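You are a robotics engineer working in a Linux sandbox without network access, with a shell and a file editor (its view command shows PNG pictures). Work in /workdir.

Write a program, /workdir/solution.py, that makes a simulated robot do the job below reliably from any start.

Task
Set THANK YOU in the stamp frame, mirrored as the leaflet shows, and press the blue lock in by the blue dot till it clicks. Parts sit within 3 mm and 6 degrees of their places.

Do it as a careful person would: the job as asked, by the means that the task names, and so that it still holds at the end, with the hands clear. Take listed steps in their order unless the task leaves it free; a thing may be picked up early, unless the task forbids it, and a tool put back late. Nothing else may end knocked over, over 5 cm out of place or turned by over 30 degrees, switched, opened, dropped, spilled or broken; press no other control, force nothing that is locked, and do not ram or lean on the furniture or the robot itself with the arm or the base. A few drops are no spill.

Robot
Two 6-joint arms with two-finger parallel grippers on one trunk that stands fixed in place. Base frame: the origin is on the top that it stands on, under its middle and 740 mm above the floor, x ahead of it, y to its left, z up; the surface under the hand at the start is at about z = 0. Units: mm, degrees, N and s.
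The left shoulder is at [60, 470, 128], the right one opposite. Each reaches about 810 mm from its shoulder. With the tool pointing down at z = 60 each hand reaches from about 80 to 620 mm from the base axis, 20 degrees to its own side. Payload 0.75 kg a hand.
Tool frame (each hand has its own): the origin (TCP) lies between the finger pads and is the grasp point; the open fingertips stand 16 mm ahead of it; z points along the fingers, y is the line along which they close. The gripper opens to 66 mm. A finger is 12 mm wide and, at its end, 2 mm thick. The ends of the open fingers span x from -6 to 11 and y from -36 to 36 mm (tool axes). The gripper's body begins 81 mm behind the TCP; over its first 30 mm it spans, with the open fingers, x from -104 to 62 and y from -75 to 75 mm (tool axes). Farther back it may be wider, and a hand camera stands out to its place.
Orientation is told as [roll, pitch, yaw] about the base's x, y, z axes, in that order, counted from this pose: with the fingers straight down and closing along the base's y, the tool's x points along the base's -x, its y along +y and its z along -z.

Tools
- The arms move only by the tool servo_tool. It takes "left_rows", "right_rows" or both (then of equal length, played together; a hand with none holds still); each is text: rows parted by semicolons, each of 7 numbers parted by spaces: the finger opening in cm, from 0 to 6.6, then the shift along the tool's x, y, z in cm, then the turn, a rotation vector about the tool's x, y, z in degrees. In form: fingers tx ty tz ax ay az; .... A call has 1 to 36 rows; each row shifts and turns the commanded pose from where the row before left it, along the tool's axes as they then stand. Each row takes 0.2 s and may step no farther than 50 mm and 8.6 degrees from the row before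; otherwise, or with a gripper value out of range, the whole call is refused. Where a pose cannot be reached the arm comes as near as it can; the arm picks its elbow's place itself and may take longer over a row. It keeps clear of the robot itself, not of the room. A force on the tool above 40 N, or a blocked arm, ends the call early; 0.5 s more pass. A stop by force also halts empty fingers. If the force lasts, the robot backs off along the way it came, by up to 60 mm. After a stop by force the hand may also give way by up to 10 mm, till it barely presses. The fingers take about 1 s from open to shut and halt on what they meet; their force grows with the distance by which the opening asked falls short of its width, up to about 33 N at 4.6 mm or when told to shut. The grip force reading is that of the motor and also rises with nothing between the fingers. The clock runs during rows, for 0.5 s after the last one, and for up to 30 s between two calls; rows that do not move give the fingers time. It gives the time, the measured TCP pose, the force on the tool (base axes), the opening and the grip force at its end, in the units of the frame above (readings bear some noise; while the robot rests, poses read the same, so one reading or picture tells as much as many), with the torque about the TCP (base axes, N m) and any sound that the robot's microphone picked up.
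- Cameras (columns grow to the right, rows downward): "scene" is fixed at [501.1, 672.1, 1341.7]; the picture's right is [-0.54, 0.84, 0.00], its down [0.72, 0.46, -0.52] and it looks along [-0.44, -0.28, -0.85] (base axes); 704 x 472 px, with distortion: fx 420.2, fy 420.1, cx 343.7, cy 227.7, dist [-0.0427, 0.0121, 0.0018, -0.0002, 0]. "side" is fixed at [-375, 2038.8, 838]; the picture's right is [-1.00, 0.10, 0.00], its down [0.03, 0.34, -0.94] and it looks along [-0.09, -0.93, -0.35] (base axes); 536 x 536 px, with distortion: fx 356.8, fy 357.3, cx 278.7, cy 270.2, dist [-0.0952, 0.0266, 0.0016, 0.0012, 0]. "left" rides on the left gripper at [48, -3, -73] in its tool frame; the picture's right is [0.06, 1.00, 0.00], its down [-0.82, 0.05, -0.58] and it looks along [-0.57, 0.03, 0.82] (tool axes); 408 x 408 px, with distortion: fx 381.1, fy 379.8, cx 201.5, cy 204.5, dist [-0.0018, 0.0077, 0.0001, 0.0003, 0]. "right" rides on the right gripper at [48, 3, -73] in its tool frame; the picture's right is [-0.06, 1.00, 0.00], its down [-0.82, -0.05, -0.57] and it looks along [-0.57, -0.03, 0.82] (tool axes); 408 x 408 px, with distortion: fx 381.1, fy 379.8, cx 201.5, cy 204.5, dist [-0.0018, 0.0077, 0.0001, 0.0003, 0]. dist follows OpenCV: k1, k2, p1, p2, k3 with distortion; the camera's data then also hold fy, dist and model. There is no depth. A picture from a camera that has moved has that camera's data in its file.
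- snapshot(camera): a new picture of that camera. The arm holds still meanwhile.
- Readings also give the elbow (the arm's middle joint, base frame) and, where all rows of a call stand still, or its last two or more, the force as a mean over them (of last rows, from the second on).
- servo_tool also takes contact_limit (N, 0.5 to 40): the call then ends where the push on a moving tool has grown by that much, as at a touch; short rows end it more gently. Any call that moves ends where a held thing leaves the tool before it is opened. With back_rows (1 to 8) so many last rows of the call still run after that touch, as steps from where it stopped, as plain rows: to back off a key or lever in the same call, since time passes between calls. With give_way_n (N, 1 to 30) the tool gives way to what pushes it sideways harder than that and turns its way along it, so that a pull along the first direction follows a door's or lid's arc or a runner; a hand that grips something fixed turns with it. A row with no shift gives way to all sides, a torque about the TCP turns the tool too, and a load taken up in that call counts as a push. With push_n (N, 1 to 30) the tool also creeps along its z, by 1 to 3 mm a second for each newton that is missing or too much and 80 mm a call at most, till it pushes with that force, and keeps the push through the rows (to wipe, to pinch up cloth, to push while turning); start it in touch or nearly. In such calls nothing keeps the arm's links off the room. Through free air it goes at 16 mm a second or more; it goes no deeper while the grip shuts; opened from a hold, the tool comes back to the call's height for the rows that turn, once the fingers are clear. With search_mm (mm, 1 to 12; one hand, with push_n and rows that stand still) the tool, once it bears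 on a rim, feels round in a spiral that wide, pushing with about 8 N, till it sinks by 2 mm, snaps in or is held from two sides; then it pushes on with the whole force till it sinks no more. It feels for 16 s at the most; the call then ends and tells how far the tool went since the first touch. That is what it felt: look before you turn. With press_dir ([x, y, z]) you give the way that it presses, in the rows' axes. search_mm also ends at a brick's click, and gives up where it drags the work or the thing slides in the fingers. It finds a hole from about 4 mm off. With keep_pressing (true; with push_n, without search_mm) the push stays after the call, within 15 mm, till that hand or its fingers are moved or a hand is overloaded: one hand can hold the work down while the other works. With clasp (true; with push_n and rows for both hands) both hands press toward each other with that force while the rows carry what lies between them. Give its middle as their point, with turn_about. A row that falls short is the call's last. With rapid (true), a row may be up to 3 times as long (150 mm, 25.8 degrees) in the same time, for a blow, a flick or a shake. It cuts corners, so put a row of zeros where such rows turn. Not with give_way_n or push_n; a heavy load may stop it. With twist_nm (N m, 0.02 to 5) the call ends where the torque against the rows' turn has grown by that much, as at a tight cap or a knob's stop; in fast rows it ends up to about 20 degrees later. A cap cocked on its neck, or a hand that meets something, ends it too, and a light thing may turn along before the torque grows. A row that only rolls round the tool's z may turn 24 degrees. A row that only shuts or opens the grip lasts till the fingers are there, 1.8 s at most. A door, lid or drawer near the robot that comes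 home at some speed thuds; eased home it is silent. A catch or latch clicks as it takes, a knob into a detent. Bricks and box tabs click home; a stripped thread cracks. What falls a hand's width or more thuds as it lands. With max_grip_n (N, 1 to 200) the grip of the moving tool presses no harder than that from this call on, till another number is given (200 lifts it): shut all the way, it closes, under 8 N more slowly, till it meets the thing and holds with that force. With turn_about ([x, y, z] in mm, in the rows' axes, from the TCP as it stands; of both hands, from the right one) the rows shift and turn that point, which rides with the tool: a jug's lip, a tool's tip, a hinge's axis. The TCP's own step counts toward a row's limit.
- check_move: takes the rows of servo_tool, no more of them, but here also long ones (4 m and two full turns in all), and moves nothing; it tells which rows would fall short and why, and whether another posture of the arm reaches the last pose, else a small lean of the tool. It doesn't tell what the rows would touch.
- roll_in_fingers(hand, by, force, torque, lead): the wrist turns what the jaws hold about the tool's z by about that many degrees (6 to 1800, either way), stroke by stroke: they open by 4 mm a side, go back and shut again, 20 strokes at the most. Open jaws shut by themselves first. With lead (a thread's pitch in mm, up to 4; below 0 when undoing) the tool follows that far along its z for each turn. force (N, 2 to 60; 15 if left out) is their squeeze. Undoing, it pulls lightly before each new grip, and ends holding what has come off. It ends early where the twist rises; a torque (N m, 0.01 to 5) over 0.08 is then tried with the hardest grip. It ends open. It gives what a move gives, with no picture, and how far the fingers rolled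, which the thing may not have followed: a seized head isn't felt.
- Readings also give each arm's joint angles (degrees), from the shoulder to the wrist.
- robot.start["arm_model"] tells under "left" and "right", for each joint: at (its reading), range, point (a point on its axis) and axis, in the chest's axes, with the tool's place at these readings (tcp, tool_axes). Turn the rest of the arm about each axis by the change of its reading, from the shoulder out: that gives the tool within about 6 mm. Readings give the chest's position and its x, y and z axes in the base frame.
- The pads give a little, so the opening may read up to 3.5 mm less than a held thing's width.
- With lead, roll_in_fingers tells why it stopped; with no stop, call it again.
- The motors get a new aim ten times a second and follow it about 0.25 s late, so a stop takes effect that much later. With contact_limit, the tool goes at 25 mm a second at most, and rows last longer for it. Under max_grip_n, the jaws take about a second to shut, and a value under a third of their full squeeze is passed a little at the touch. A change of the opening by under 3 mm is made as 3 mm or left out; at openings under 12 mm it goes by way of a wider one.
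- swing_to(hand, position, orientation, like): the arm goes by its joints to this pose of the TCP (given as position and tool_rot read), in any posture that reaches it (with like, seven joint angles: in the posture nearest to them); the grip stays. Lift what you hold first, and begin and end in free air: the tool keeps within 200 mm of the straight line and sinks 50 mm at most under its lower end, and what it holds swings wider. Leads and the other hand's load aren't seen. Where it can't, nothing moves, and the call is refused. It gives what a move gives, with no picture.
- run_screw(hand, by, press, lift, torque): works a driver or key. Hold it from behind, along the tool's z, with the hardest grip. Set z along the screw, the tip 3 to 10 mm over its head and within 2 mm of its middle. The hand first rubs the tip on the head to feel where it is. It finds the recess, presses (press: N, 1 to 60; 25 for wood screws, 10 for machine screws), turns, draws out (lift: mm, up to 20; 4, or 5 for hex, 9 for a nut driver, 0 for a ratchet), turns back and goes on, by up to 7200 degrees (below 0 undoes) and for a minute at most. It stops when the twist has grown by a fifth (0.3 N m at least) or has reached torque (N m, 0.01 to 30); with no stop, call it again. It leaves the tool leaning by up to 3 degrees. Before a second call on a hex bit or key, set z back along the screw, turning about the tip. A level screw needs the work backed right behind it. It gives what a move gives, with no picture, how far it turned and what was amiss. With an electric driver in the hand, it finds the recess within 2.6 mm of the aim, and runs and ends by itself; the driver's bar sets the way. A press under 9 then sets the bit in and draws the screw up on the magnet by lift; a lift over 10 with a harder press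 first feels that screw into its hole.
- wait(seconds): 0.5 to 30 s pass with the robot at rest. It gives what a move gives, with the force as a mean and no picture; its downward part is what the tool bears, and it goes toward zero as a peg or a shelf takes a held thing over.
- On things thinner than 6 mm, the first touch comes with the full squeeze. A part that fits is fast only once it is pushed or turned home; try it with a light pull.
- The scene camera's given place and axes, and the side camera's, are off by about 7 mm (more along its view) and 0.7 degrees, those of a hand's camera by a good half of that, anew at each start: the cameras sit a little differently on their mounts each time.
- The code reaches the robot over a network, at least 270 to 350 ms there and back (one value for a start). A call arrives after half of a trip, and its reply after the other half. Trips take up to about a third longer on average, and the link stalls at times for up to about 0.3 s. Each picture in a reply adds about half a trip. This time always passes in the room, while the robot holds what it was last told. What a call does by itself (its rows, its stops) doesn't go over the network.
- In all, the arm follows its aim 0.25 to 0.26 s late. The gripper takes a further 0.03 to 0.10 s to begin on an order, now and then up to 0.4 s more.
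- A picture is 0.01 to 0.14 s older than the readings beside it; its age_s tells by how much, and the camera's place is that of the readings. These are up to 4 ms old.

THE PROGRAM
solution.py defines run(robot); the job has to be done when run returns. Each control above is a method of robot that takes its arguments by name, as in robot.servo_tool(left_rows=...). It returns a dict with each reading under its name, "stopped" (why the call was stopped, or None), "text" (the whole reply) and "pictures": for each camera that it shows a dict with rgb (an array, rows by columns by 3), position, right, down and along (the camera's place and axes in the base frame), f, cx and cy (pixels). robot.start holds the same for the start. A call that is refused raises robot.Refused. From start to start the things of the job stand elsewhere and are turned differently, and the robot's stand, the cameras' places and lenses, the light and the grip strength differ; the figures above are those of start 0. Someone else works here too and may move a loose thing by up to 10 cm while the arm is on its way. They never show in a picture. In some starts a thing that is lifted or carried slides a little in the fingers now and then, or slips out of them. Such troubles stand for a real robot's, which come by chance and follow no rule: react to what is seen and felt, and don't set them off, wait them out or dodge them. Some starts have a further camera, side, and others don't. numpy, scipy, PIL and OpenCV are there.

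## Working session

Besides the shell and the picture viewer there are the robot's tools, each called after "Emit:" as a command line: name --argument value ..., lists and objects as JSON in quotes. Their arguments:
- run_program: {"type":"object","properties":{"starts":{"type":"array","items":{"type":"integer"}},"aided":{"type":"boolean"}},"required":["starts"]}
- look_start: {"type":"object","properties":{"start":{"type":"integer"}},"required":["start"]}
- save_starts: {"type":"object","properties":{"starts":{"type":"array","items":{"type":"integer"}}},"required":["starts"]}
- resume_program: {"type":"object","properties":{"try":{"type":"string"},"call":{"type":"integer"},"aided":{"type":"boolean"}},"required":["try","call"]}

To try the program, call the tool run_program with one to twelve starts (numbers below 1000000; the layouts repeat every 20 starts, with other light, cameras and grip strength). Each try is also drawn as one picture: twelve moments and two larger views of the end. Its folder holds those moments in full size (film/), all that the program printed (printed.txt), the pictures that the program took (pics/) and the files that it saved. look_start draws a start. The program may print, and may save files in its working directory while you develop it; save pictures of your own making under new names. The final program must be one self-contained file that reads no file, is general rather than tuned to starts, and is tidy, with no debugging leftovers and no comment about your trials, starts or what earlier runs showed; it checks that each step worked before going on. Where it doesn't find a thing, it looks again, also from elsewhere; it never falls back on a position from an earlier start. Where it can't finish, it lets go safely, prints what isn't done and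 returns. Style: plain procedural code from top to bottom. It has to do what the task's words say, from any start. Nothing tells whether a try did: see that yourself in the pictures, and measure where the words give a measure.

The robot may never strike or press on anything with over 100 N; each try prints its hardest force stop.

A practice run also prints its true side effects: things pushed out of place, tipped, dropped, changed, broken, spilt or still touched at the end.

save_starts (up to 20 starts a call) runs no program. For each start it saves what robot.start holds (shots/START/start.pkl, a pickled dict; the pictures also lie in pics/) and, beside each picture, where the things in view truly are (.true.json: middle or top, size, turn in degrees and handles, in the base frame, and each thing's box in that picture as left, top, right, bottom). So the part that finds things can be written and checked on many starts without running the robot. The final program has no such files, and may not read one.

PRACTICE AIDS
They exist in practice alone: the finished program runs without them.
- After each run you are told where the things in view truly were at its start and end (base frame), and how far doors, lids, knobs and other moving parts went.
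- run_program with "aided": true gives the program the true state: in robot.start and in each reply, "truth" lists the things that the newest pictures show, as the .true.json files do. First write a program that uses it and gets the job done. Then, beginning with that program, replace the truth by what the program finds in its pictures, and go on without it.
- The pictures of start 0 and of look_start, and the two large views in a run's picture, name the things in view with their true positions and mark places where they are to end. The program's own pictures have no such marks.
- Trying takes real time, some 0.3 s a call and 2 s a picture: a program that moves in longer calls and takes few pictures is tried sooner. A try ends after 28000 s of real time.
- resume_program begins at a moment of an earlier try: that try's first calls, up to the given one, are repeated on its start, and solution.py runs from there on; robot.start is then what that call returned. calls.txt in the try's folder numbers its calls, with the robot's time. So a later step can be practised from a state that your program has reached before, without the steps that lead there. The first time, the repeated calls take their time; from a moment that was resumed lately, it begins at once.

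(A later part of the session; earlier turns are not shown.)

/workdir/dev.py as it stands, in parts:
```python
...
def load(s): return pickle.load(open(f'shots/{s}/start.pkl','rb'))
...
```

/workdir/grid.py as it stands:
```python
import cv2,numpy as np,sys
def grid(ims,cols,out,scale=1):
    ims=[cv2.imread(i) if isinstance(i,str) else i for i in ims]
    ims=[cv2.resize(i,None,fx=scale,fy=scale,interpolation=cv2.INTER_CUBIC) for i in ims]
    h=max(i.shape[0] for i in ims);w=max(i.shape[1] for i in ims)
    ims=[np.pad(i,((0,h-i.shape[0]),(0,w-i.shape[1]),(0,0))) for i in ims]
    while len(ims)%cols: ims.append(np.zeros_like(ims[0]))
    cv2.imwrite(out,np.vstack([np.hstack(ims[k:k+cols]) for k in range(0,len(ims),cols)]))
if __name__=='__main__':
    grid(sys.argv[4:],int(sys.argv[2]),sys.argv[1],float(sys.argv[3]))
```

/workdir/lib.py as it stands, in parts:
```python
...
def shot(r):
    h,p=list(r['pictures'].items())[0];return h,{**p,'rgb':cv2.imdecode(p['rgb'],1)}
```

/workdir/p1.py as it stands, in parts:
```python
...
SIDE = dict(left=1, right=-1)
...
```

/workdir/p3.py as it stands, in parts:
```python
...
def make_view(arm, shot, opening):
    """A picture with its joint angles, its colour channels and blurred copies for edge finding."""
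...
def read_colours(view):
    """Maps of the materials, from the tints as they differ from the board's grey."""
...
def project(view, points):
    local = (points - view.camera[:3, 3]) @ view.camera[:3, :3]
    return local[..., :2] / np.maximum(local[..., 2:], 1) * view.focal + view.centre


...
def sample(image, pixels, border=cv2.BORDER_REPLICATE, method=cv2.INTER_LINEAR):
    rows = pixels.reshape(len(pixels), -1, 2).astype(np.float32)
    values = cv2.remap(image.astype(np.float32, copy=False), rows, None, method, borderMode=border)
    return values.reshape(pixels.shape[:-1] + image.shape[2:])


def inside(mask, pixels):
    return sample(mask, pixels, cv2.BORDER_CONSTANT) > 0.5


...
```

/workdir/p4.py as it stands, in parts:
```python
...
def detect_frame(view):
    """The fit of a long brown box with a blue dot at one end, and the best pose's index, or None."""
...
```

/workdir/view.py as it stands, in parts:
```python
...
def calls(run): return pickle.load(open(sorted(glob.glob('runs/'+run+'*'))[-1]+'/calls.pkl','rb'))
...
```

```bash
cd /workdir && cat p4.py p9.py devtail.py devhooks.py lib.py view.py mkdata.py build.sh
```

```text
# ---------------------------------------------------------------- viewpoints

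def viewpoint(world, arms, target, distance, direction=Z, roll=None, leeway=20 * DEG):
    """The arm and tool pose that best see a point from a distance and from about a direction."""
    angles = grid([0, 12, 24, 36, 48, 60], np.arange(0, 360, 30))[11:] * DEG
    tilts = turn(Z, angles[:, 1]) @ turn(Y, angles[:, 0]) @ turn(Z, -angles[:, 1])
    off = np.arccos(np.clip(tilts[:, :3, 2] @ unit(np.asarray(direction, float)), -1, 1))
    tilts, off = tilts[off < 2.5 * leeway], off[off < 2.5 * leeway]
    spins = turn(Z, np.arange(0, 360, 20) * DEG)
    cameras = (shift(target) @ tilts[:, None] @ spins @ shift(Z * distance) @ turn(X, np.pi)).reshape(-1, 4, 4)
    points = np.vstack([finger_points(WIDE_OPEN), body_points()])
    options = []
    for arm in arms:
        tools = cameras @ invert(camera_mount(arm))
        joints = joints_for(arm, tools)
        cost = strain(joints) + np.repeat((off / leeway) ** 2, len(spins))
        cost += 0.3 * np.abs(joints - arm.joints).max(1) if roll is None else 3 * np.abs(joints[:, 5] - roll)
        cost += 1.0 * (np.abs(arm.joints - PARKED).max() < 8 * DEG)
        order = np.argsort(cost)[:min(150, np.isfinite(cost).sum())]
        order = order[clearance(tools[order], points, obstacles(world) + [slab(PARTS_TOP)]) > 14]
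        options += [(cost[k], arm, tools[k]) for k in order[:1]]
    return min(options, key=lambda option: option[0])[1:] if options else None


def look_at(world, arms, target, distance, **wishes):
    """Takes a picture of a point, from farther off if need be. None if no camera can get there."""
    for farther in (1, 1.2, 1.45):
        found = viewpoint(world, arms, target, distance * farther, **wishes)
        if found:
            found[0].opening = WIDE_OPEN
            travel(world, *found)
            view = look(world, found[0])
            read_colours(view)
            return view
    return None


# ---------------------------------------------------------------- calibration

def landmark_poses(values):
    """The frame and the board, from their x, y and heading."""
    heights = BOARD_TOP + FRAME_SIZE[2] / 2, BOARD_TOP / 2
    return [shift([x, y, z]) @ turn(Z, heading) for (x, y, heading), z in zip(values[32:].reshape(2, 3), heights)]


def predict_sightings(world, values, sightings):
    """Where landmarks would have been measured, were the calibration's values the true ones."""
    places, predicted = landmark_poses(values), np.zeros((len(sightings), 4, 4))
    for index, arm in enumerate(world.arms):
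        mine = [k for k, sighting in enumerate(sightings) if sighting.hand == arm.hand]
        if mine:
            trial = SimpleNamespace(hand=arm.hand, calibration=values[16 * index:16 * index + 16])
            tools = true_pose(trial, np.array([sightings[k].joints for k in mine]))
            landmarks = np.array([[*places, tool][sightings[k].landmark] for k, tool in zip(mine, tools)])
            cameras = np.array([sightings[k].camera for k in mine])
            predicted[mine] = cameras @ invert(tools @ camera_mount(trial)) @ landmarks
    return predicted


def solve_calibration(world):
    """Fits both arms' joint errors and camera mounts, and the places of frame and board, to all sightings."""
    arm_spread = np.r_[np.array([1.3, 1.3, 1.3, 3, 3, 3, 1, 0.8, 0.7, 0.5]) * DEG, 3, 3, 4.5, [0.3 * DEG] * 3]
    measured = np.array([sighting.pose for sighting in world.sightings])
    roots = np.array([sighting.root for sighting in world.sightings])

    def misses(values):
        errors = (roots @ difference(predict_sightings(world, values, world.sightings), measured)[..., None])[..., 0]
        errors /= (1 + (errors ** 2).sum(1, keepdims=True) / 16) ** 0.25
        frame, board = landmark_poses(values)
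        seat = difference(invert(board) @ frame, shift([0, world.frame_seat, 0]))[[0, 1, 5]] / [5, 5, 2 * DEG]
        return np.r_[errors.ravel(), values[:32] / np.tile(arm_spread, 2), seat]

    scale = np.r_[arm_spread, arm_spread, [10, 10, 2 * DEG] * 2]
    solution = least_squares(misses, world.values, x_scale=scale, max_nfev=15, ftol=1e-4)
    world.values = solution.x
    world.covariance = np.linalg.inv(solution.jac.T @ solution.jac + np.diag(0.01 / scale ** 2))
    world.frame, world.board = landmark_poses(world.values)
    for index, arm in enumerate(world.arms):
        arm.calibration = world.values[16 * index:16 * index + 16]


def add_sighting(world, view, landmark, fit, best):
    """Keeps a measured pose of the frame (0), the board (1) or the fingers (2), with its certainty."""
    information = fit.information[best][:6, :6]
    play_in_arm = np.diag(np.r_[[0.5] * 3, [0.1 * DEG] * 3] ** 2) * (0.2 if landmark == 2 else 1)
    values, vectors = np.linalg.eigh(np.linalg.solve(np.eye(6) + information @ play_in_arm, information))
    world.sightings.append(SimpleNamespace(hand=view.arm.hand, joints=view.joints, camera=view.camera, landmark=landmark,
                                           pose=fit.poses[best], root=np.sqrt(np.maximum(values, 0))[:, None] * vectors.T))


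def sight_fingers(world, view):
    starts = view.tool @ shift(grid([-5, 0, 5], [-5, 0, 5], [-8, -3, 3, 8]))
    spread = np.r_[6, 6, 6, [0.4 * DEG] * 3, 0]
    fit = fit_edges(view, finger_edges(view.opening), starts, spread, [10, 7, 5, 3, 2, 1, 1], np.full(view.shape, 5000.0))
    if fit.score.max() > 0.75:
        add_sighting(world, view, 2, fit, fit.score.argmax())


def sight_landmark(world, view, landmark):
    """Finds the frame or the board about where the calibration so far expects it, and improves that."""
    sighting = SimpleNamespace(hand=view.arm.hand, joints=view.joints, camera=view.camera, landmark=landmark)
    draws = world.random.multivariate_normal(world.values, 2 * world.covariance, 80, method='cholesky')
    starts = np.vstack([predict_sightings(world, values, [sighting]) for values in [world.values, *draws]])
    spread = np.r_[difference(starts, starts[0]).std(0) + np.r_[[2] * 3, [0.5 * DEG] * 3], 0]
    edges, material = (frame_edges(), view.warm) if landmark == 0 else (np.array(box_edges(BOARD_SIZE, 12)), view.grey)
    fit = fit_edges(view, edges, starts, spread, [10, 7, 5, 3, 2, 1.3, 1, 1], depth_map(view, []), material)
    best = (fit.score * np.sqrt(fit.seen)).argmax()
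    if fit.score[best] < (0.4, 0.3)[landmark] or fit.seen[best] < 150:
        return False
    add_sighting(world, view, landmark, fit, best)
    solve_calibration(world)
    aim_view(view)
    return True


def learn_grey(world, view):
    board = cover(view, [carry(world.board, CORNERS * BOARD_SIZE * [0.95, 0.9, 1])], 0) & view.free & (view.warm < 0.5)
    if board.sum() > 20000:
        view.arm.greys.append(np.median(view.tints[board], 0))
        view.arm.grey = np.median(view.arm.greys, 0)
        read_colours(view)


def detect_frame(view):
    """The fit of a long brown box with a blue dot at one end, and the best pose's index, or None."""
    brown = (view.warm > 0.5) & (view.light < -0.15) & (view.wood < 0.5) & view.free
    spots = grid(*[np.arange(6, side, 12) for side in view.shape[::-1]])
    spots = backproject(view, spots[inside(brown, spots)], FRAME_TOP) - Z * FRAME_SIZE[2] / 2
    if not len(spots):
        return None
    poses = (shift(spots)[:, None] @ turn(Z, np.arange(0, 180, 6) * DEG)).reshape(-1, 4, 4)[:30000]
    within = sample(brown, project(view, carry(poses, grid(np.linspace(-105, 105, 11), [-16, 16], [13])))).mean(1)
    around = sample(brown, project(view, carry(poses, np.vstack([grid(np.linspace(-100, 100, 5), [-45, 45], [0]),
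                                                                 grid([-132, 132], [-15, 15], [0])])))).mean(1)
    starts = poses[np.argsort(around - within)[:60]]
    starts = np.vstack([starts, starts @ turn(Z, np.pi)])
    spread = np.r_[20, 20, 15, 4 * DEG, 4 * DEG, 10 * DEG, 0]
    fit = fit_edges(view, frame_edges(), starts, spread, [10, 7, 5, 3, 2, 1.3, 1, 1], depth_map(view, []), view.warm)
    dots = sample(view.blue, project(view, carry(fit.poses, np.array([[DOT_X, 0, FRAME_SIZE[2] / 2]]))))[:, 0]
    merit = fit.score * (dots > 0.2) * (fit.seen > 350)
    return (fit, merit.argmax()) if merit.max() > 0.4 else None


def find_frame(world):
    """Searches the table from high up for the frame, and starts the calibration from it."""
    for x, y in grid([300, 400, 200], [0, 120, -120, 240, -240]):
        view = look_at(world, world.arms[:1] if y >= 0 else world.arms[1:], [x, y, 0], 340)
        if view is None:
            continue
        view.arm.grey = np.median(view.tints[view.free], 0)
        read_colours(view)
        found = detect_frame(view)
        if found:
            frame = found[0].poses[found[1]]
            heading = np.arctan2(frame[1, 0], frame[0, 0])
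            world.frame_seat = -75 * np.sign(frame[0, 1])
            board = frame @ shift([0, -world.frame_seat, 0])
            world.values = np.r_[np.zeros(32), frame[:2, 3], heading, board[:2, 3], heading]
            world.sightings = []
            add_sighting(world, view, 0, *found)
            solve_calibration(world)
            return True
    return False


def calibrate(world):
    """Each camera looks at the frame with the wrist turned many ways. False if it was mostly not seen."""
    for arm in world.arms:
        seen, side = 0, SIDE[arm.hand]
        for roll, along, lean in [(0, 0, (0, 0)), (-70, 40, (-1, 0)), (-140, 0, (0, 1)), (-30, 60, (1, 1)),
                                  (40, -20, (-1, 1)), (90, 60, (0, -1)), (150, 10, (-1, 1))]:
            target = world.frame[:3, 3] + Y * along * side
            direction = [0.55 * lean[0], 0.55 * lean[1] * side, 1]
            view = look_at(world, [arm], target, 220 if seen > 1 else 290, direction=direction, roll=roll * side * DEG)
            if view is None:
                continue
            learn_grey(world, view)
            sight_fingers(world, view)
            if sight_landmark(world, view, 0):
                seen += 1
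                if seen > 1:
                    sight_landmark(world, view, 1)
        if seen < 4:
            return False
    return True


def make_world(robot):
    arms = [SimpleNamespace(hand=hand, calibration=np.zeros(16), lag=FRICTION_LAG.copy(), skew=np.zeros(6),
                            opening=WIDE_OPEN, in_step=False, held=None, grip=None, grey=np.zeros(3), greys=[])
            for hand in SIDE]
    world = SimpleNamespace(robot=robot, arms=arms, things=[], frame=None, board=None, floor=90.0,
                            leaflet=(shift([1060, 0, 0]), np.array([1000, 2000, 1000])), random=np.random.default_rng(0))
    note_reply(world, robot.start)
    for arm in arms:
        arm.command = arm.joints
    return world


def run(robot):
    world = make_world(robot)
    swing(world, world.arms[1], PARKED)
    print(find_frame(world), calibrate(world))
    world.floor = 0.0
    world.leaflet = (world.board @ shift([0, 165, -6]) @ turn(X, -33 * DEG) @ shift([0, 50, 140]), np.array([700, 100, 320]))
    for arm in world.arms[::-1]:
        side = SIDE[arm.hand]
        for x, y in [(250, 40), (420, 40), (450, 150), (400, 270), (250, 270), (230, 150)]:
            view = look_at(world, [arm], [x, 25 + y * side, 20], 290)
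            if view:
                learn_grey(world, view)
                sight_landmark(world, view, 0); sight_landmark(world, view, 1)
    truth = {t['name']: t for n, k, r in _LOG if n == 'snapshot' for t in (r['truth']['things'] if isinstance(r['truth'], dict) else r['truth'])}
    rng = np.random.default_rng(int(robot.start['left_position'][0] * 10))
    jobs = []
    for n, t in truth.items():
        if 'block' in n or 'lock' in n:
            c = np.array(t['centre'])
            if t['tilt'] != 0 and 'letter' in n:
                a = rng.uniform(0, 6.28)
                jobs += [(c, Z), (c, [np.cos(a), np.sin(a), 1]), (c, [-np.cos(a), -np.sin(a), 1])]
            elif 'letter' not in n or rng.uniform() < 0.3:
                jobs += [(c, [*rng.normal(0, .3, 2), 1])]
    for c, d in sorted(jobs, key=lambda j: -j[0][1]):
        if look_at(world, world.arms, c, 150, direction=d) is None: print('no view', c, d)
    print(world.values[32:].round(3))


# ======== development logging only
import pickle as _pk, time as _time, traceback as _tb, os as _os
np.set_printoptions(linewidth=220, suppress=True, precision=2)
_LOG = []
_DBG = []
def dbg(*a):
    _DBG.append('[%d] ' % len(_LOG) + ' '.join(str(x) for x in a))
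class _Rec:
    def __init__(s, robot):
        s._r = robot; s.start = robot.start; s.Refused = robot.Refused
    def __getattr__(s, name):
        def call(**kw):
            try:
                r = getattr(s._r, name)(**kw)
            except s.Refused as e:
                _LOG.append((name, kw, 'REFUSED ' + str(e))); dbg('REFUSED', name, e); raise
            _LOG.append((name, kw, {k: v for k, v in r.items() if k != 'pictures'}))
            if name == 'snapshot':
                _LOG[-1][2]['pictures'] = {c: {**p, 'rgb': cv2.imencode('.png', p['rgb'])[1]} for c, p in r['pictures'].items()}
            else:
                extra = [l for l in r['text'].split('\n') if l and not l.startswith(('left_', 'right_', 'chest', 'time_s', 'left joints allow', 'right joints allow'))]
                if extra or r['stopped']: dbg(name, 'STOPPED' if r['stopped'] else '', r['stopped'] or '', extra)
            return r
        return call
_run = run
def _wrap(name, after):
    f = globals()[name]
    def g(*a, **k):
        r = f(*a, **k); after(r, *a, **k); return r
    globals()[name] = g
def _save(robot):
    _pk.dump(({k: v for k, v in robot.start.items() if k != 'pictures'}, _LOG), open('calls.pkl', 'wb'))
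    open('dbg.txt', 'w').write('\n'.join(_DBG) + '\n')
def run(robot):
    t = _time.process_time()
    try:
        _run(_Rec(robot))
    except Exception:
        print(_tb.format_exc()[-1500:])
    finally:
        print('calls', len(_LOG), 'pics', sum(l[0] == 'snapshot' for l in _LOG), 'cpu %.0f' % (_time.process_time() - t))
        _save(robot)
_wrap('add_sighting', lambda r, w, v, lm, fit, b: dbg('sight', v.arm.hand, lm, 'score %.2f seen %.0f' % (fit.score[b], fit.seen[b]), difference(fit.poses[b], [w.frame, w.board, v.tool][lm] if w.frame is not None else fit.poses[b]) / [1, 1, 1, DEG, DEG, DEG]))
_wrap('sight_landmark', lambda r, w, v, lm: r or dbg('not seen', lm))
_wrap('move_joints', lambda r, w, a, j: dbg('travel', a.hand, np.degrees(j).round(0), 'err', np.degrees(a.joints - j), 'tcp', a.reading[:3, 3].round(0), 'F', w.reply[a.hand + '_contact_force']))
_wrap('swing', lambda r, w, a, j: dbg('swing', a.hand, 'err', np.degrees(a.joints - j)))
import glob as _g
for _f in sorted(_g.glob('/workdir/p[1-9].py')): exec(compile(open(_f).read(),_f,'exec'))
import pickle,glob,sys,time
from view import calls
from grid import grid as montage
np.set_printoptions(linewidth=220,suppress=True,precision=2)
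def rtool(r,h): return make_pose(Rotation.from_euler('xyz',r[h+'_tool_rot'],degrees=True).as_matrix(),r[h+'_position'])@TOOL_DOWN
def shot(r):
    h,p=list(r['pictures'].items())[0];return h,{**p,'rgb':cv2.imdecode(p['rgb'],1)}
import pickle,glob,sys,cv2,numpy as np
from grid import grid
def calls(run): return pickle.load(open(sorted(glob.glob('runs/'+run+'*'))[-1]+'/calls.pkl','rb'))
def pics(run):
    return [(i+1,cv2.imdecode(list(r['pictures'].values())[0]['rgb'],1)) for i,(n,k,r) in enumerate(calls(run)[1]) if n=='snapshot']
if __name__=='__main__':
    # view.py run first_call last_call cols scale
    a,b=int(sys.argv[2]),int(sys.argv[3]);o=[]
    for i,im in pics(sys.argv[1]):
        if a<=i<=b:
            im=im[:,:,::-1].copy();cv2.putText(im,str(i),(4,24),0,.9,(0,255,0),2);o.append(im)
    grid(o,int(sys.argv[4]),'v/a.png',float(sys.argv[5]))
# re-run the calibration on logged pictures and cache it
from lib import *
class R: pass
for run in sorted(glob.glob('runs/009*')+glob.glob('runs/010*')):
    st,L=calls(run[5:]);r=R();r.start=st;w=make_world(r);S=[(i+1,rep) for i,(n,k,rep) in enumerate(L) if n=='snapshot']
    seen={h:0 for h in SIDE};sc=[]
    for j,(i,rep) in enumerate(S[:27]):
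        h,p=shot(rep);arm=w.arms[h=='right'];v=make_view(arm,p,66)
        if j==0:
            arm.grey=np.median(v.tints[v.free],0);read_colours(v);f=detect_frame(v);fr=f[0].poses[f[1]];hd=np.arctan2(fr[1,0],fr[0,0]);w.frame_seat=-75
            w.values=np.r_[np.zeros(32),fr[:2,3],hd,(fr@shift([0,75,0]))[:2,3],hd];w.sightings=[];add_sighting(w,v,0,*f);solve_calibration(w);continue
        read_colours(v);learn_grey(w,v)
        if j<15: sight_fingers(w,v)
        a=sight_landmark(w,v,0);seen[h]+=a;b=seen[h]>1 and sight_landmark(w,v,1);sc.append('FBb-'[0 if a and b else 1 if b else 2 if a else 3])
    E=(np.array([s.root for s in w.sightings])@difference(predict_sightings(w,w.values,w.sightings),np.array([s.pose for s in w.sightings]))[...,None])[...,0]
    lm=np.array([s.landmark for s in w.sightings])
    print(run[5:],''.join(sc),w.values[32:]/[1,1,DEG,1,1,DEG],'chi',[np.median(length(E[lm==k])).round(1) for k in range(3)],length(E).max().round(1),(lm==2).sum(),np.degrees(w.values[:10]).round(1),np.degrees(w.values[16:26]).round(1))
    w.robot=None;pickle.dump(w,open('/tmp/w_'+run.split('start')[1]+'.pkl','wb'))
#!/bin/sh
# build.sh [final]
if [ "$1" = final ]; then cat p[1-9].py > solution.py; else cat p[1-9].py devtail.py devhooks.py > solution.py; fi
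python -m py_compile solution.py
```

```bash
cd /workdir && ls /tmp/w_* ; cat > t0.py <<'E'
from lib import *
st,L=calls('010_start26')
S=[(i+1,r) for i,(n,k,r) in enumerate(L) if n=='snapshot']
print([i for i,r in S])
r=S[20][1]
print(type(r['truth']))
t=r['truth']; t=t['things'] if isinstance(t,dict) else t
for x in t: print(x)
E
python t0.py; python view.py 010_start26 38 75 5 0.8
```

```text
/tmp/w_1.pkl
/tmp/w_22.pkl
/tmp/w_24.pkl
/tmp/w_26.pkl
/tmp/w_27.pkl
/tmp/w_31.pkl
/tmp/w_34.pkl
[4, 6, 8, 10, 12, 14, 16, 18, 21, 23, 25, 27, 29, 31, 33, 35, 37, 39, 41, 43, 45, 48, 50, 52, 54, 56, 58, 60, 62, 64, 66, 68, 71, 73, 75]
<class 'list'>
{'name': 'letter u block', 'centre': [352.0, -81.0, 29.0], 'size': [21.0, 28.0, 35.0], 'yaw': -74.0, 'tilt': 0, 'foot_top_z': [12.0, 47.0]}
{'name': 'letter o block', 'centre': [518.0, -42.0, 14.0], 'size': [25.0, 28.0, 35.0], 'yaw': -100.0, 'tilt': 90, 'foot_top_z': [0.0, 28.0]}
{'name': 'letter y block', 'centre': [433.0, -12.0, 29.0], 'size': [23.0, 28.0, 35.0], 'yaw': -100.0, 'tilt': 0, 'foot_top_z': [12.0, 47.0]}
{'name': 'spacer block', 'centre': [401.0, -87.0, 26.0], 'size': [12.0, 28.0, 28.0], 'yaw': 178.0, 'tilt': 0, 'foot_top_z': [12.0, 40.0]}
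{'name': 'letter k block', 'centre': [197.0, -231.0, 17.0], 'size': [19.0, 28.0, 35.0], 'yaw': 103.0, 'tilt': 0, 'foot_top_z': [0.0, 35.0]}
{'name': 'letter n block', 'centre': [307.0, 196.0, 29.0], 'size': [22.0, 28.0, 35.0], 'yaw': 30.0, 'tilt': 0, 'foot_top_z': [12.0, 47.0]}
{'name': 'letter a block', 'centre': [432.0, 186.0, 29.0], 'size': [24.0, 28.0, 35.0], 'yaw': 78.0, 'tilt': 0, 'foot_top_z': [12.0, 47.0]}
{'name': 'letter h block', 'centre': [462.0, 107.0, 29.0], 'size': [20.0, 28.0, 35.0], 'yaw': -46.0, 'tilt': 0, 'foot_top_z': [12.0, 47.0]}
{'name': 'letter t block', 'centre': [419.0, -178.0, 29.0], 'size': [18.0, 28.0, 35.0], 'yaw': 122.0, 'tilt': 0, 'foot_top_z': [12.0, 47.0]}
{'name': 'type lock', 'centre': [477.0, 153.0, 20.0], 'size': [16.0, 28.0, 29.0], 'yaw': 1.0, 'tilt': 90, 'foot_top_z': [12.0, 28.0]}
{'name': 'letter l block', 'centre': [360.0, -120.0, 29.0], 'size': [16.0, 28.0, 35.0], 'yaw': -82.0, 'tilt': 0, 'foot_top_z': [12.0, 47.0]}
{'name': 'stamp frame', 'centre': [280.0, 30.0, 25.0], 'size': [230.0, 52.0, 26.0], 'yaw': -90.0, 'tilt': 0, 'foot_top_z': [12.0, 38.0]}
{'name': 'letter w block', 'centre': [435.0, -85.0, 29.0], 'size': [30.0, 28.0, 35.0], 'yaw': -86.0, 'tilt': 0, 'foot_top_z': [12.0, 47.0]}
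{'name': 'type board', 'centre': [355.0, 30.0, 10.0], 'size': [540.0, 280.0, 19.0], 'yaw': -90.0, 'tilt': 0, 'foot_top_z': [0.0, 19.0]}
{'name': 'letter e block', 'centre': [360.0, 180.0, 29.0], 'size': [17.0, 28.0, 35.0], 'yaw': -82.0, 'tilt': 0, 'foot_top_z': [12.0, 47.0]}
{'name': 'yellow tea towel', 'centre': [363.0, -392.0, 8.0], 'corners': [[426.0, -476.0, 5.0], [499.0, -327.0, 22.0], [216.0, -310.0, 14.0], [213.0, -478.0, 1.0]], 'top_z': 43.0, 'own_corners': [[211.0, -347.0, 1.0], [213.0, -478.0, 1.0], [258.0, -437.0, 6.0], [424.0, -284.0, 1.0]], 'lies_open': 0.35}
```

View /workdir/v/a.png

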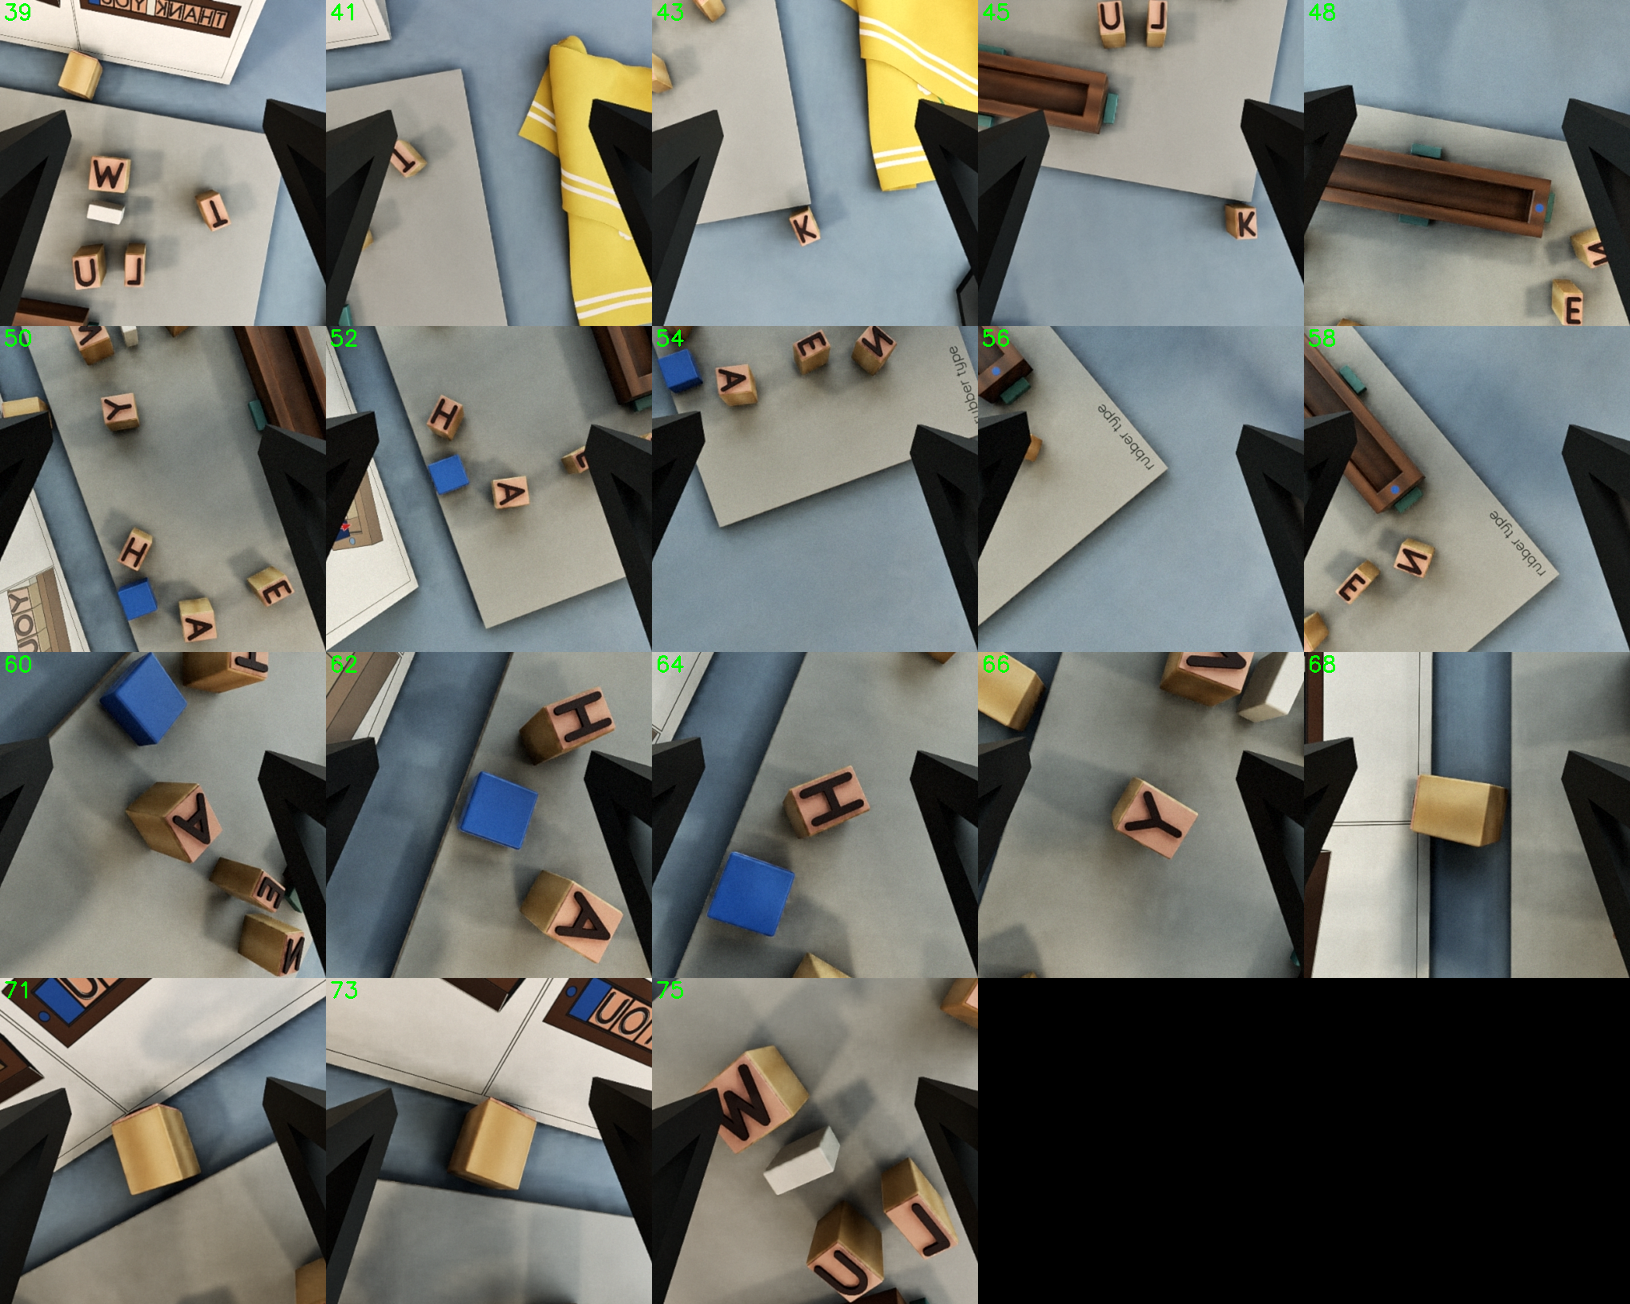

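```bash
cd /workdir && cat > t0.py <<'E'
import json,glob
for s in range(20):
    T={}
    for f in glob.glob(f'shots/{s}/**/*.true.json',recursive=True):
        d=json.load(open(f)); d=d['things'] if isinstance(d,dict) else d
        for t in d: T[t['name']]=t
    o=[]
    for n,t in T.items():
        if 'block' in n or 'lock' in n:
            nm=n.replace('letter ','').replace(' block','').replace('type ','')
            c=t['centre']
            if t['tilt']!=0 or c[2]<24 or c[0]>480: o.append(f"{nm}({c[0]:.0f},{c[1]:.0f},{c[2]:.0f} t{t['tilt']} h{t['foot_top_z'][1]-t['foot_top_z'][0]:.0f})")
    print(s,len([n for n in T if 'block' in n or 'lock' in n]),' '.join(o))
E
python t0.py
```

```text
0 13 u(494,59,29 t0 h35) k(191,-207,17 t0 h35) t(485,-15,29 t0 h35) lock(421,-30,20 t90 h16)
1 13 y(492,-1,29 t0 h35) k(203,-79,17 t58 h35) t(494,100,29 t0 h35) lock(456,46,20 t90 h16)
2 13 k(317,-270,10 t90 h19) a(482,144,29 t0 h35) lock(430,89,20 t90 h16)
3 13 a(361,333,12 t90 h24) lock(386,83,20 t90 h16)
4 13 o(429,-293,16 t89 h29) k(195,-142,17 t0 h35) n(169,36,14 t90 h28) h(482,6,29 t0 h35) lock(414,49,20 t90 h16)
5 13 spacer(487,196,26 t0 h28) k(192,-115,17 t0 h35) lock(433,-10,20 t90 h16)
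6 13 o(518,-42,14 t90 h28) k(197,-231,17 t0 h35) lock(477,153,20 t90 h16)
7 13 u(379,327,11 t90 h21) n(301,342,11 t90 h22) a(490,137,29 t0 h35) lock(508,-57,14 t119 h28)
8 13 k(196,-103,17 t0 h35) lock(404,-1,20 t90 h16)
9 13 y(490,83,29 t0 h35) lock(423,-46,20 t90 h16)
10 13 o(404,-255,17 t0 h35) k(328,-276,10 t90 h19) a(487,-55,29 t0 h35) lock(481,113,20 t90 h16)
11 13 o(484,9,29 t0 h35) k(166,-68,10 t90 h19) h(516,120,14 t90 h28) lock(419,75,20 t90 h16)
12 13 u(374,319,17 t0 h35) y(366,-278,12 t90 h23) h(485,119,29 t0 h35) lock(425,-42,20 t90 h16)
13 13 y(486,49,29 t0 h35) h(487,129,29 t0 h35) lock(392,82,20 t90 h16)
14 12 k(184,-144,10 t90 h19) lock(482,121,20 t90 h16)
15 13 o(512,-87,17 t74 h34) spacer(513,-9,19 t67 h38) lock(452,-21,20 t90 h16)
16 13 y(512,-70,16 t73 h32) k(195,-214,17 t0 h35) lock(475,75,20 t90 h16)
17 13 y(517,67,12 t90 h23) k(273,-270,10 t90 h19) a(481,-118,29 t0 h35) lock(391,-4,20 t90 h16)
18 13 n(178,59,11 t90 h22) lock(466,10,20 t90 h16)
19 13 spacer(396,-256,14 t0 h28) a(352,318,17 t0 h35) h(517,-81,17 t58 h35) t(513,141,13 t73 h27) lock(458,38,20 t90 h16)
```

```bash
cd /workdir
python - <<'E'
import re
s=open('/workdir/mkdata.py').read()
s=s.replace("""        if j==0:
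            arm.grey=np.median(v.tints[v.free],0);read_colours(v);f=detect_frame(v);fr=""","""        if w.frame is None:
            arm.grey=np.median(v.tints[v.free],0);read_colours(v);f=detect_frame(v)
            if f is None: first+=1;continue
            fr=""").replace("seen={h:0 for h in SIDE};sc=[]","seen={h:0 for h in SIDE};sc=[];first=0").replace("if j<15:","if j<15+first:").replace("glob.glob('runs/009*')+glob.glob('runs/010*')","glob.glob('runs/010_start3[5-9]')")
open('/workdir/mkdata.py','w').write(s)
E
python mkdata.py; mkdir -p data; cp /tmp/w_*.pkl data/
cat > dlib.py <<'E'
from lib import *
RUNS={1:'009_start1',**{s:'010_start%d'%s for s in (22,24,26,27,31,34,35,36,37,39)}}
def load(s):
    w=pickle.load(open(f'data/w_{s}.pkl','rb'));st,L=calls(RUNS[s]);out=[]
    for i,(n,k,r) in enumerate(L):
        if n=='snapshot': out.append((i+1,r))
    return w,out
def mkview(w,r):
    h,p=shot(r);v=make_view(w.arms[h=='right'],p,r.get(h+'_gripper_width',66));read_colours(v);v.rgb=p['rgb'];return v
E
cat > t0.py <<'E'
from dlib import *
o=[]
for s in (22,26,31,35,36,39):
    w,S=load(s)
    xs,ys=np.meshgrid(np.arange(620,440,-1.),np.arange(350,-300,-1.),indexing='ij');P=np.dstack([xs,ys,0*xs])
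    P=P+[w.frame[0,3]-280,w.frame[1,3]-30,0]
    acc=np.zeros(P.shape);n=np.zeros(P.shape[:2])
    for i,r in S[1:28]:
        v=mkview(w,r);px=project(v,P);m=inside(v.free,px);acc+=sample(v.rgb,px)*m[...,None];n+=m
    im=(acc/np.maximum(n,1)[...,None]).astype(np.uint8)[...,::-1].copy()
    for x in (495,530): im[620-x,::4]=(0,0,255)
    cv2.putText(im,str(s),(4,24),0,.9,(0,255,0),2);o.append(im)
montage(o,2,'v/a.png',1.2)
E
python t0.py
```

```text
010_start35 bFFFFFFbFFFFFFFFFBBFFFFBF [286.8   28.59 -90.31 361.84  28.57 -90.32] chi [np.float64(1.7), np.float64(0.7), np.float64(0.5)] 4.0 14 [-0.1  0.2 -0.5 -0.6 -1.9  6.1 -0.3  0.5 -0.1  0. ] [-0.4 -0.5  0.1  0.2 -1.3  1.1 -0.1  0.4 -0.3  0.1]
010_start36 bFFFFFFbFFFFFFFFFBBFFFFBFF [282.12  29.8  -90.31 357.    29.55 -90.29] chi [np.float64(1.5), np.float64(0.7), np.float64(0.3)] 4.3 14 [-0.9 -0.1 -0.   1.9 -1.4 -0.8 -0.2  0.2 -0.1 -0. ] [-0.3  0.1 -0.4 -0.1  0.4 -3.7  0.3  0.7 -0.1 -0.1]
010_start37 bFFFFFFbFFFFFFFFFBBFFFFBFF [280.13  31.98 -89.92 355.05  32.31 -89.91] chi [np.float64(2.1), np.float64(1.0), np.float64(0.5)] 11.0 14 [-0.9  0.5 -0.5  3.3  0.2 -1.6 -0.4  0.5 -0.  -0. ] [ 0.7  0.7 -0.9 -1.7  0.1 -0.9 -0.3  0.5  0.2 -0. ]
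010_start39 bFFFFFFbFFFFFFFFFBBFFFFBFF [283.63  29.64 -90.02 358.57  29.72 -90.01] chi [np.float64(1.8), np.float64(0.7), np.float64(0.3)] 3.4 14 [ 0.4 -0.2 -0.2 -1.1 -1.  -1.8 -0.1  0.2 -0.3  0.1] [ 0.   0.2 -0.1 -0.3 -0.8  2.6  0.2  0.3 -0.1 -0.1]
```

View /workdir/v/a.png

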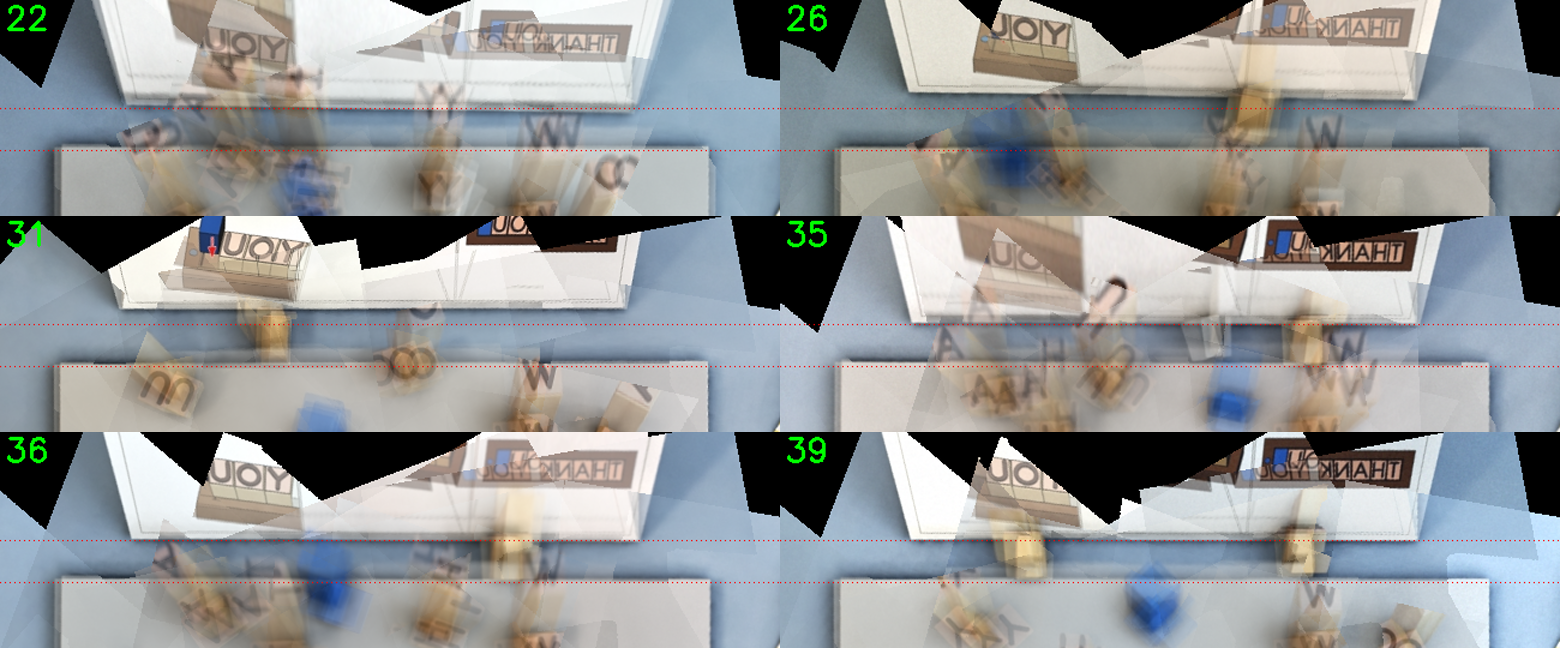

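```bash
cd /workdir && cat > t0.py <<'E'
from dlib import *
o=[]
for s,ids in ((26,(39,50,62,68,75)),(35,(41,43,52,62,66)),(39,(39,50,52,60,64))):
    w,S=load(s)
    for i,r in S:
        if i in ids or (i-1 in ids and i-1 not in dict(S)):
            v=mkview(w,r)
            L=np.clip(v.light*128+128,0,255)
            a=np.dstack([v.blue,v.wood,v.warm])*255
            b=np.dstack([L,L,L*v.white])
            o.append(np.vstack([v.rgb[...,::-1],a.astype(np.uint8),b.astype(np.uint8)]))
print(len(o))
im=np.vstack([np.hstack(o[:7]),np.hstack(o[7:14])]);cv2.imwrite('v/a.png',cv2.resize(im,None,fx=.6,fy=.6,interpolation=cv2.INTER_AREA))
E
python t0.py
```

```text
15
```

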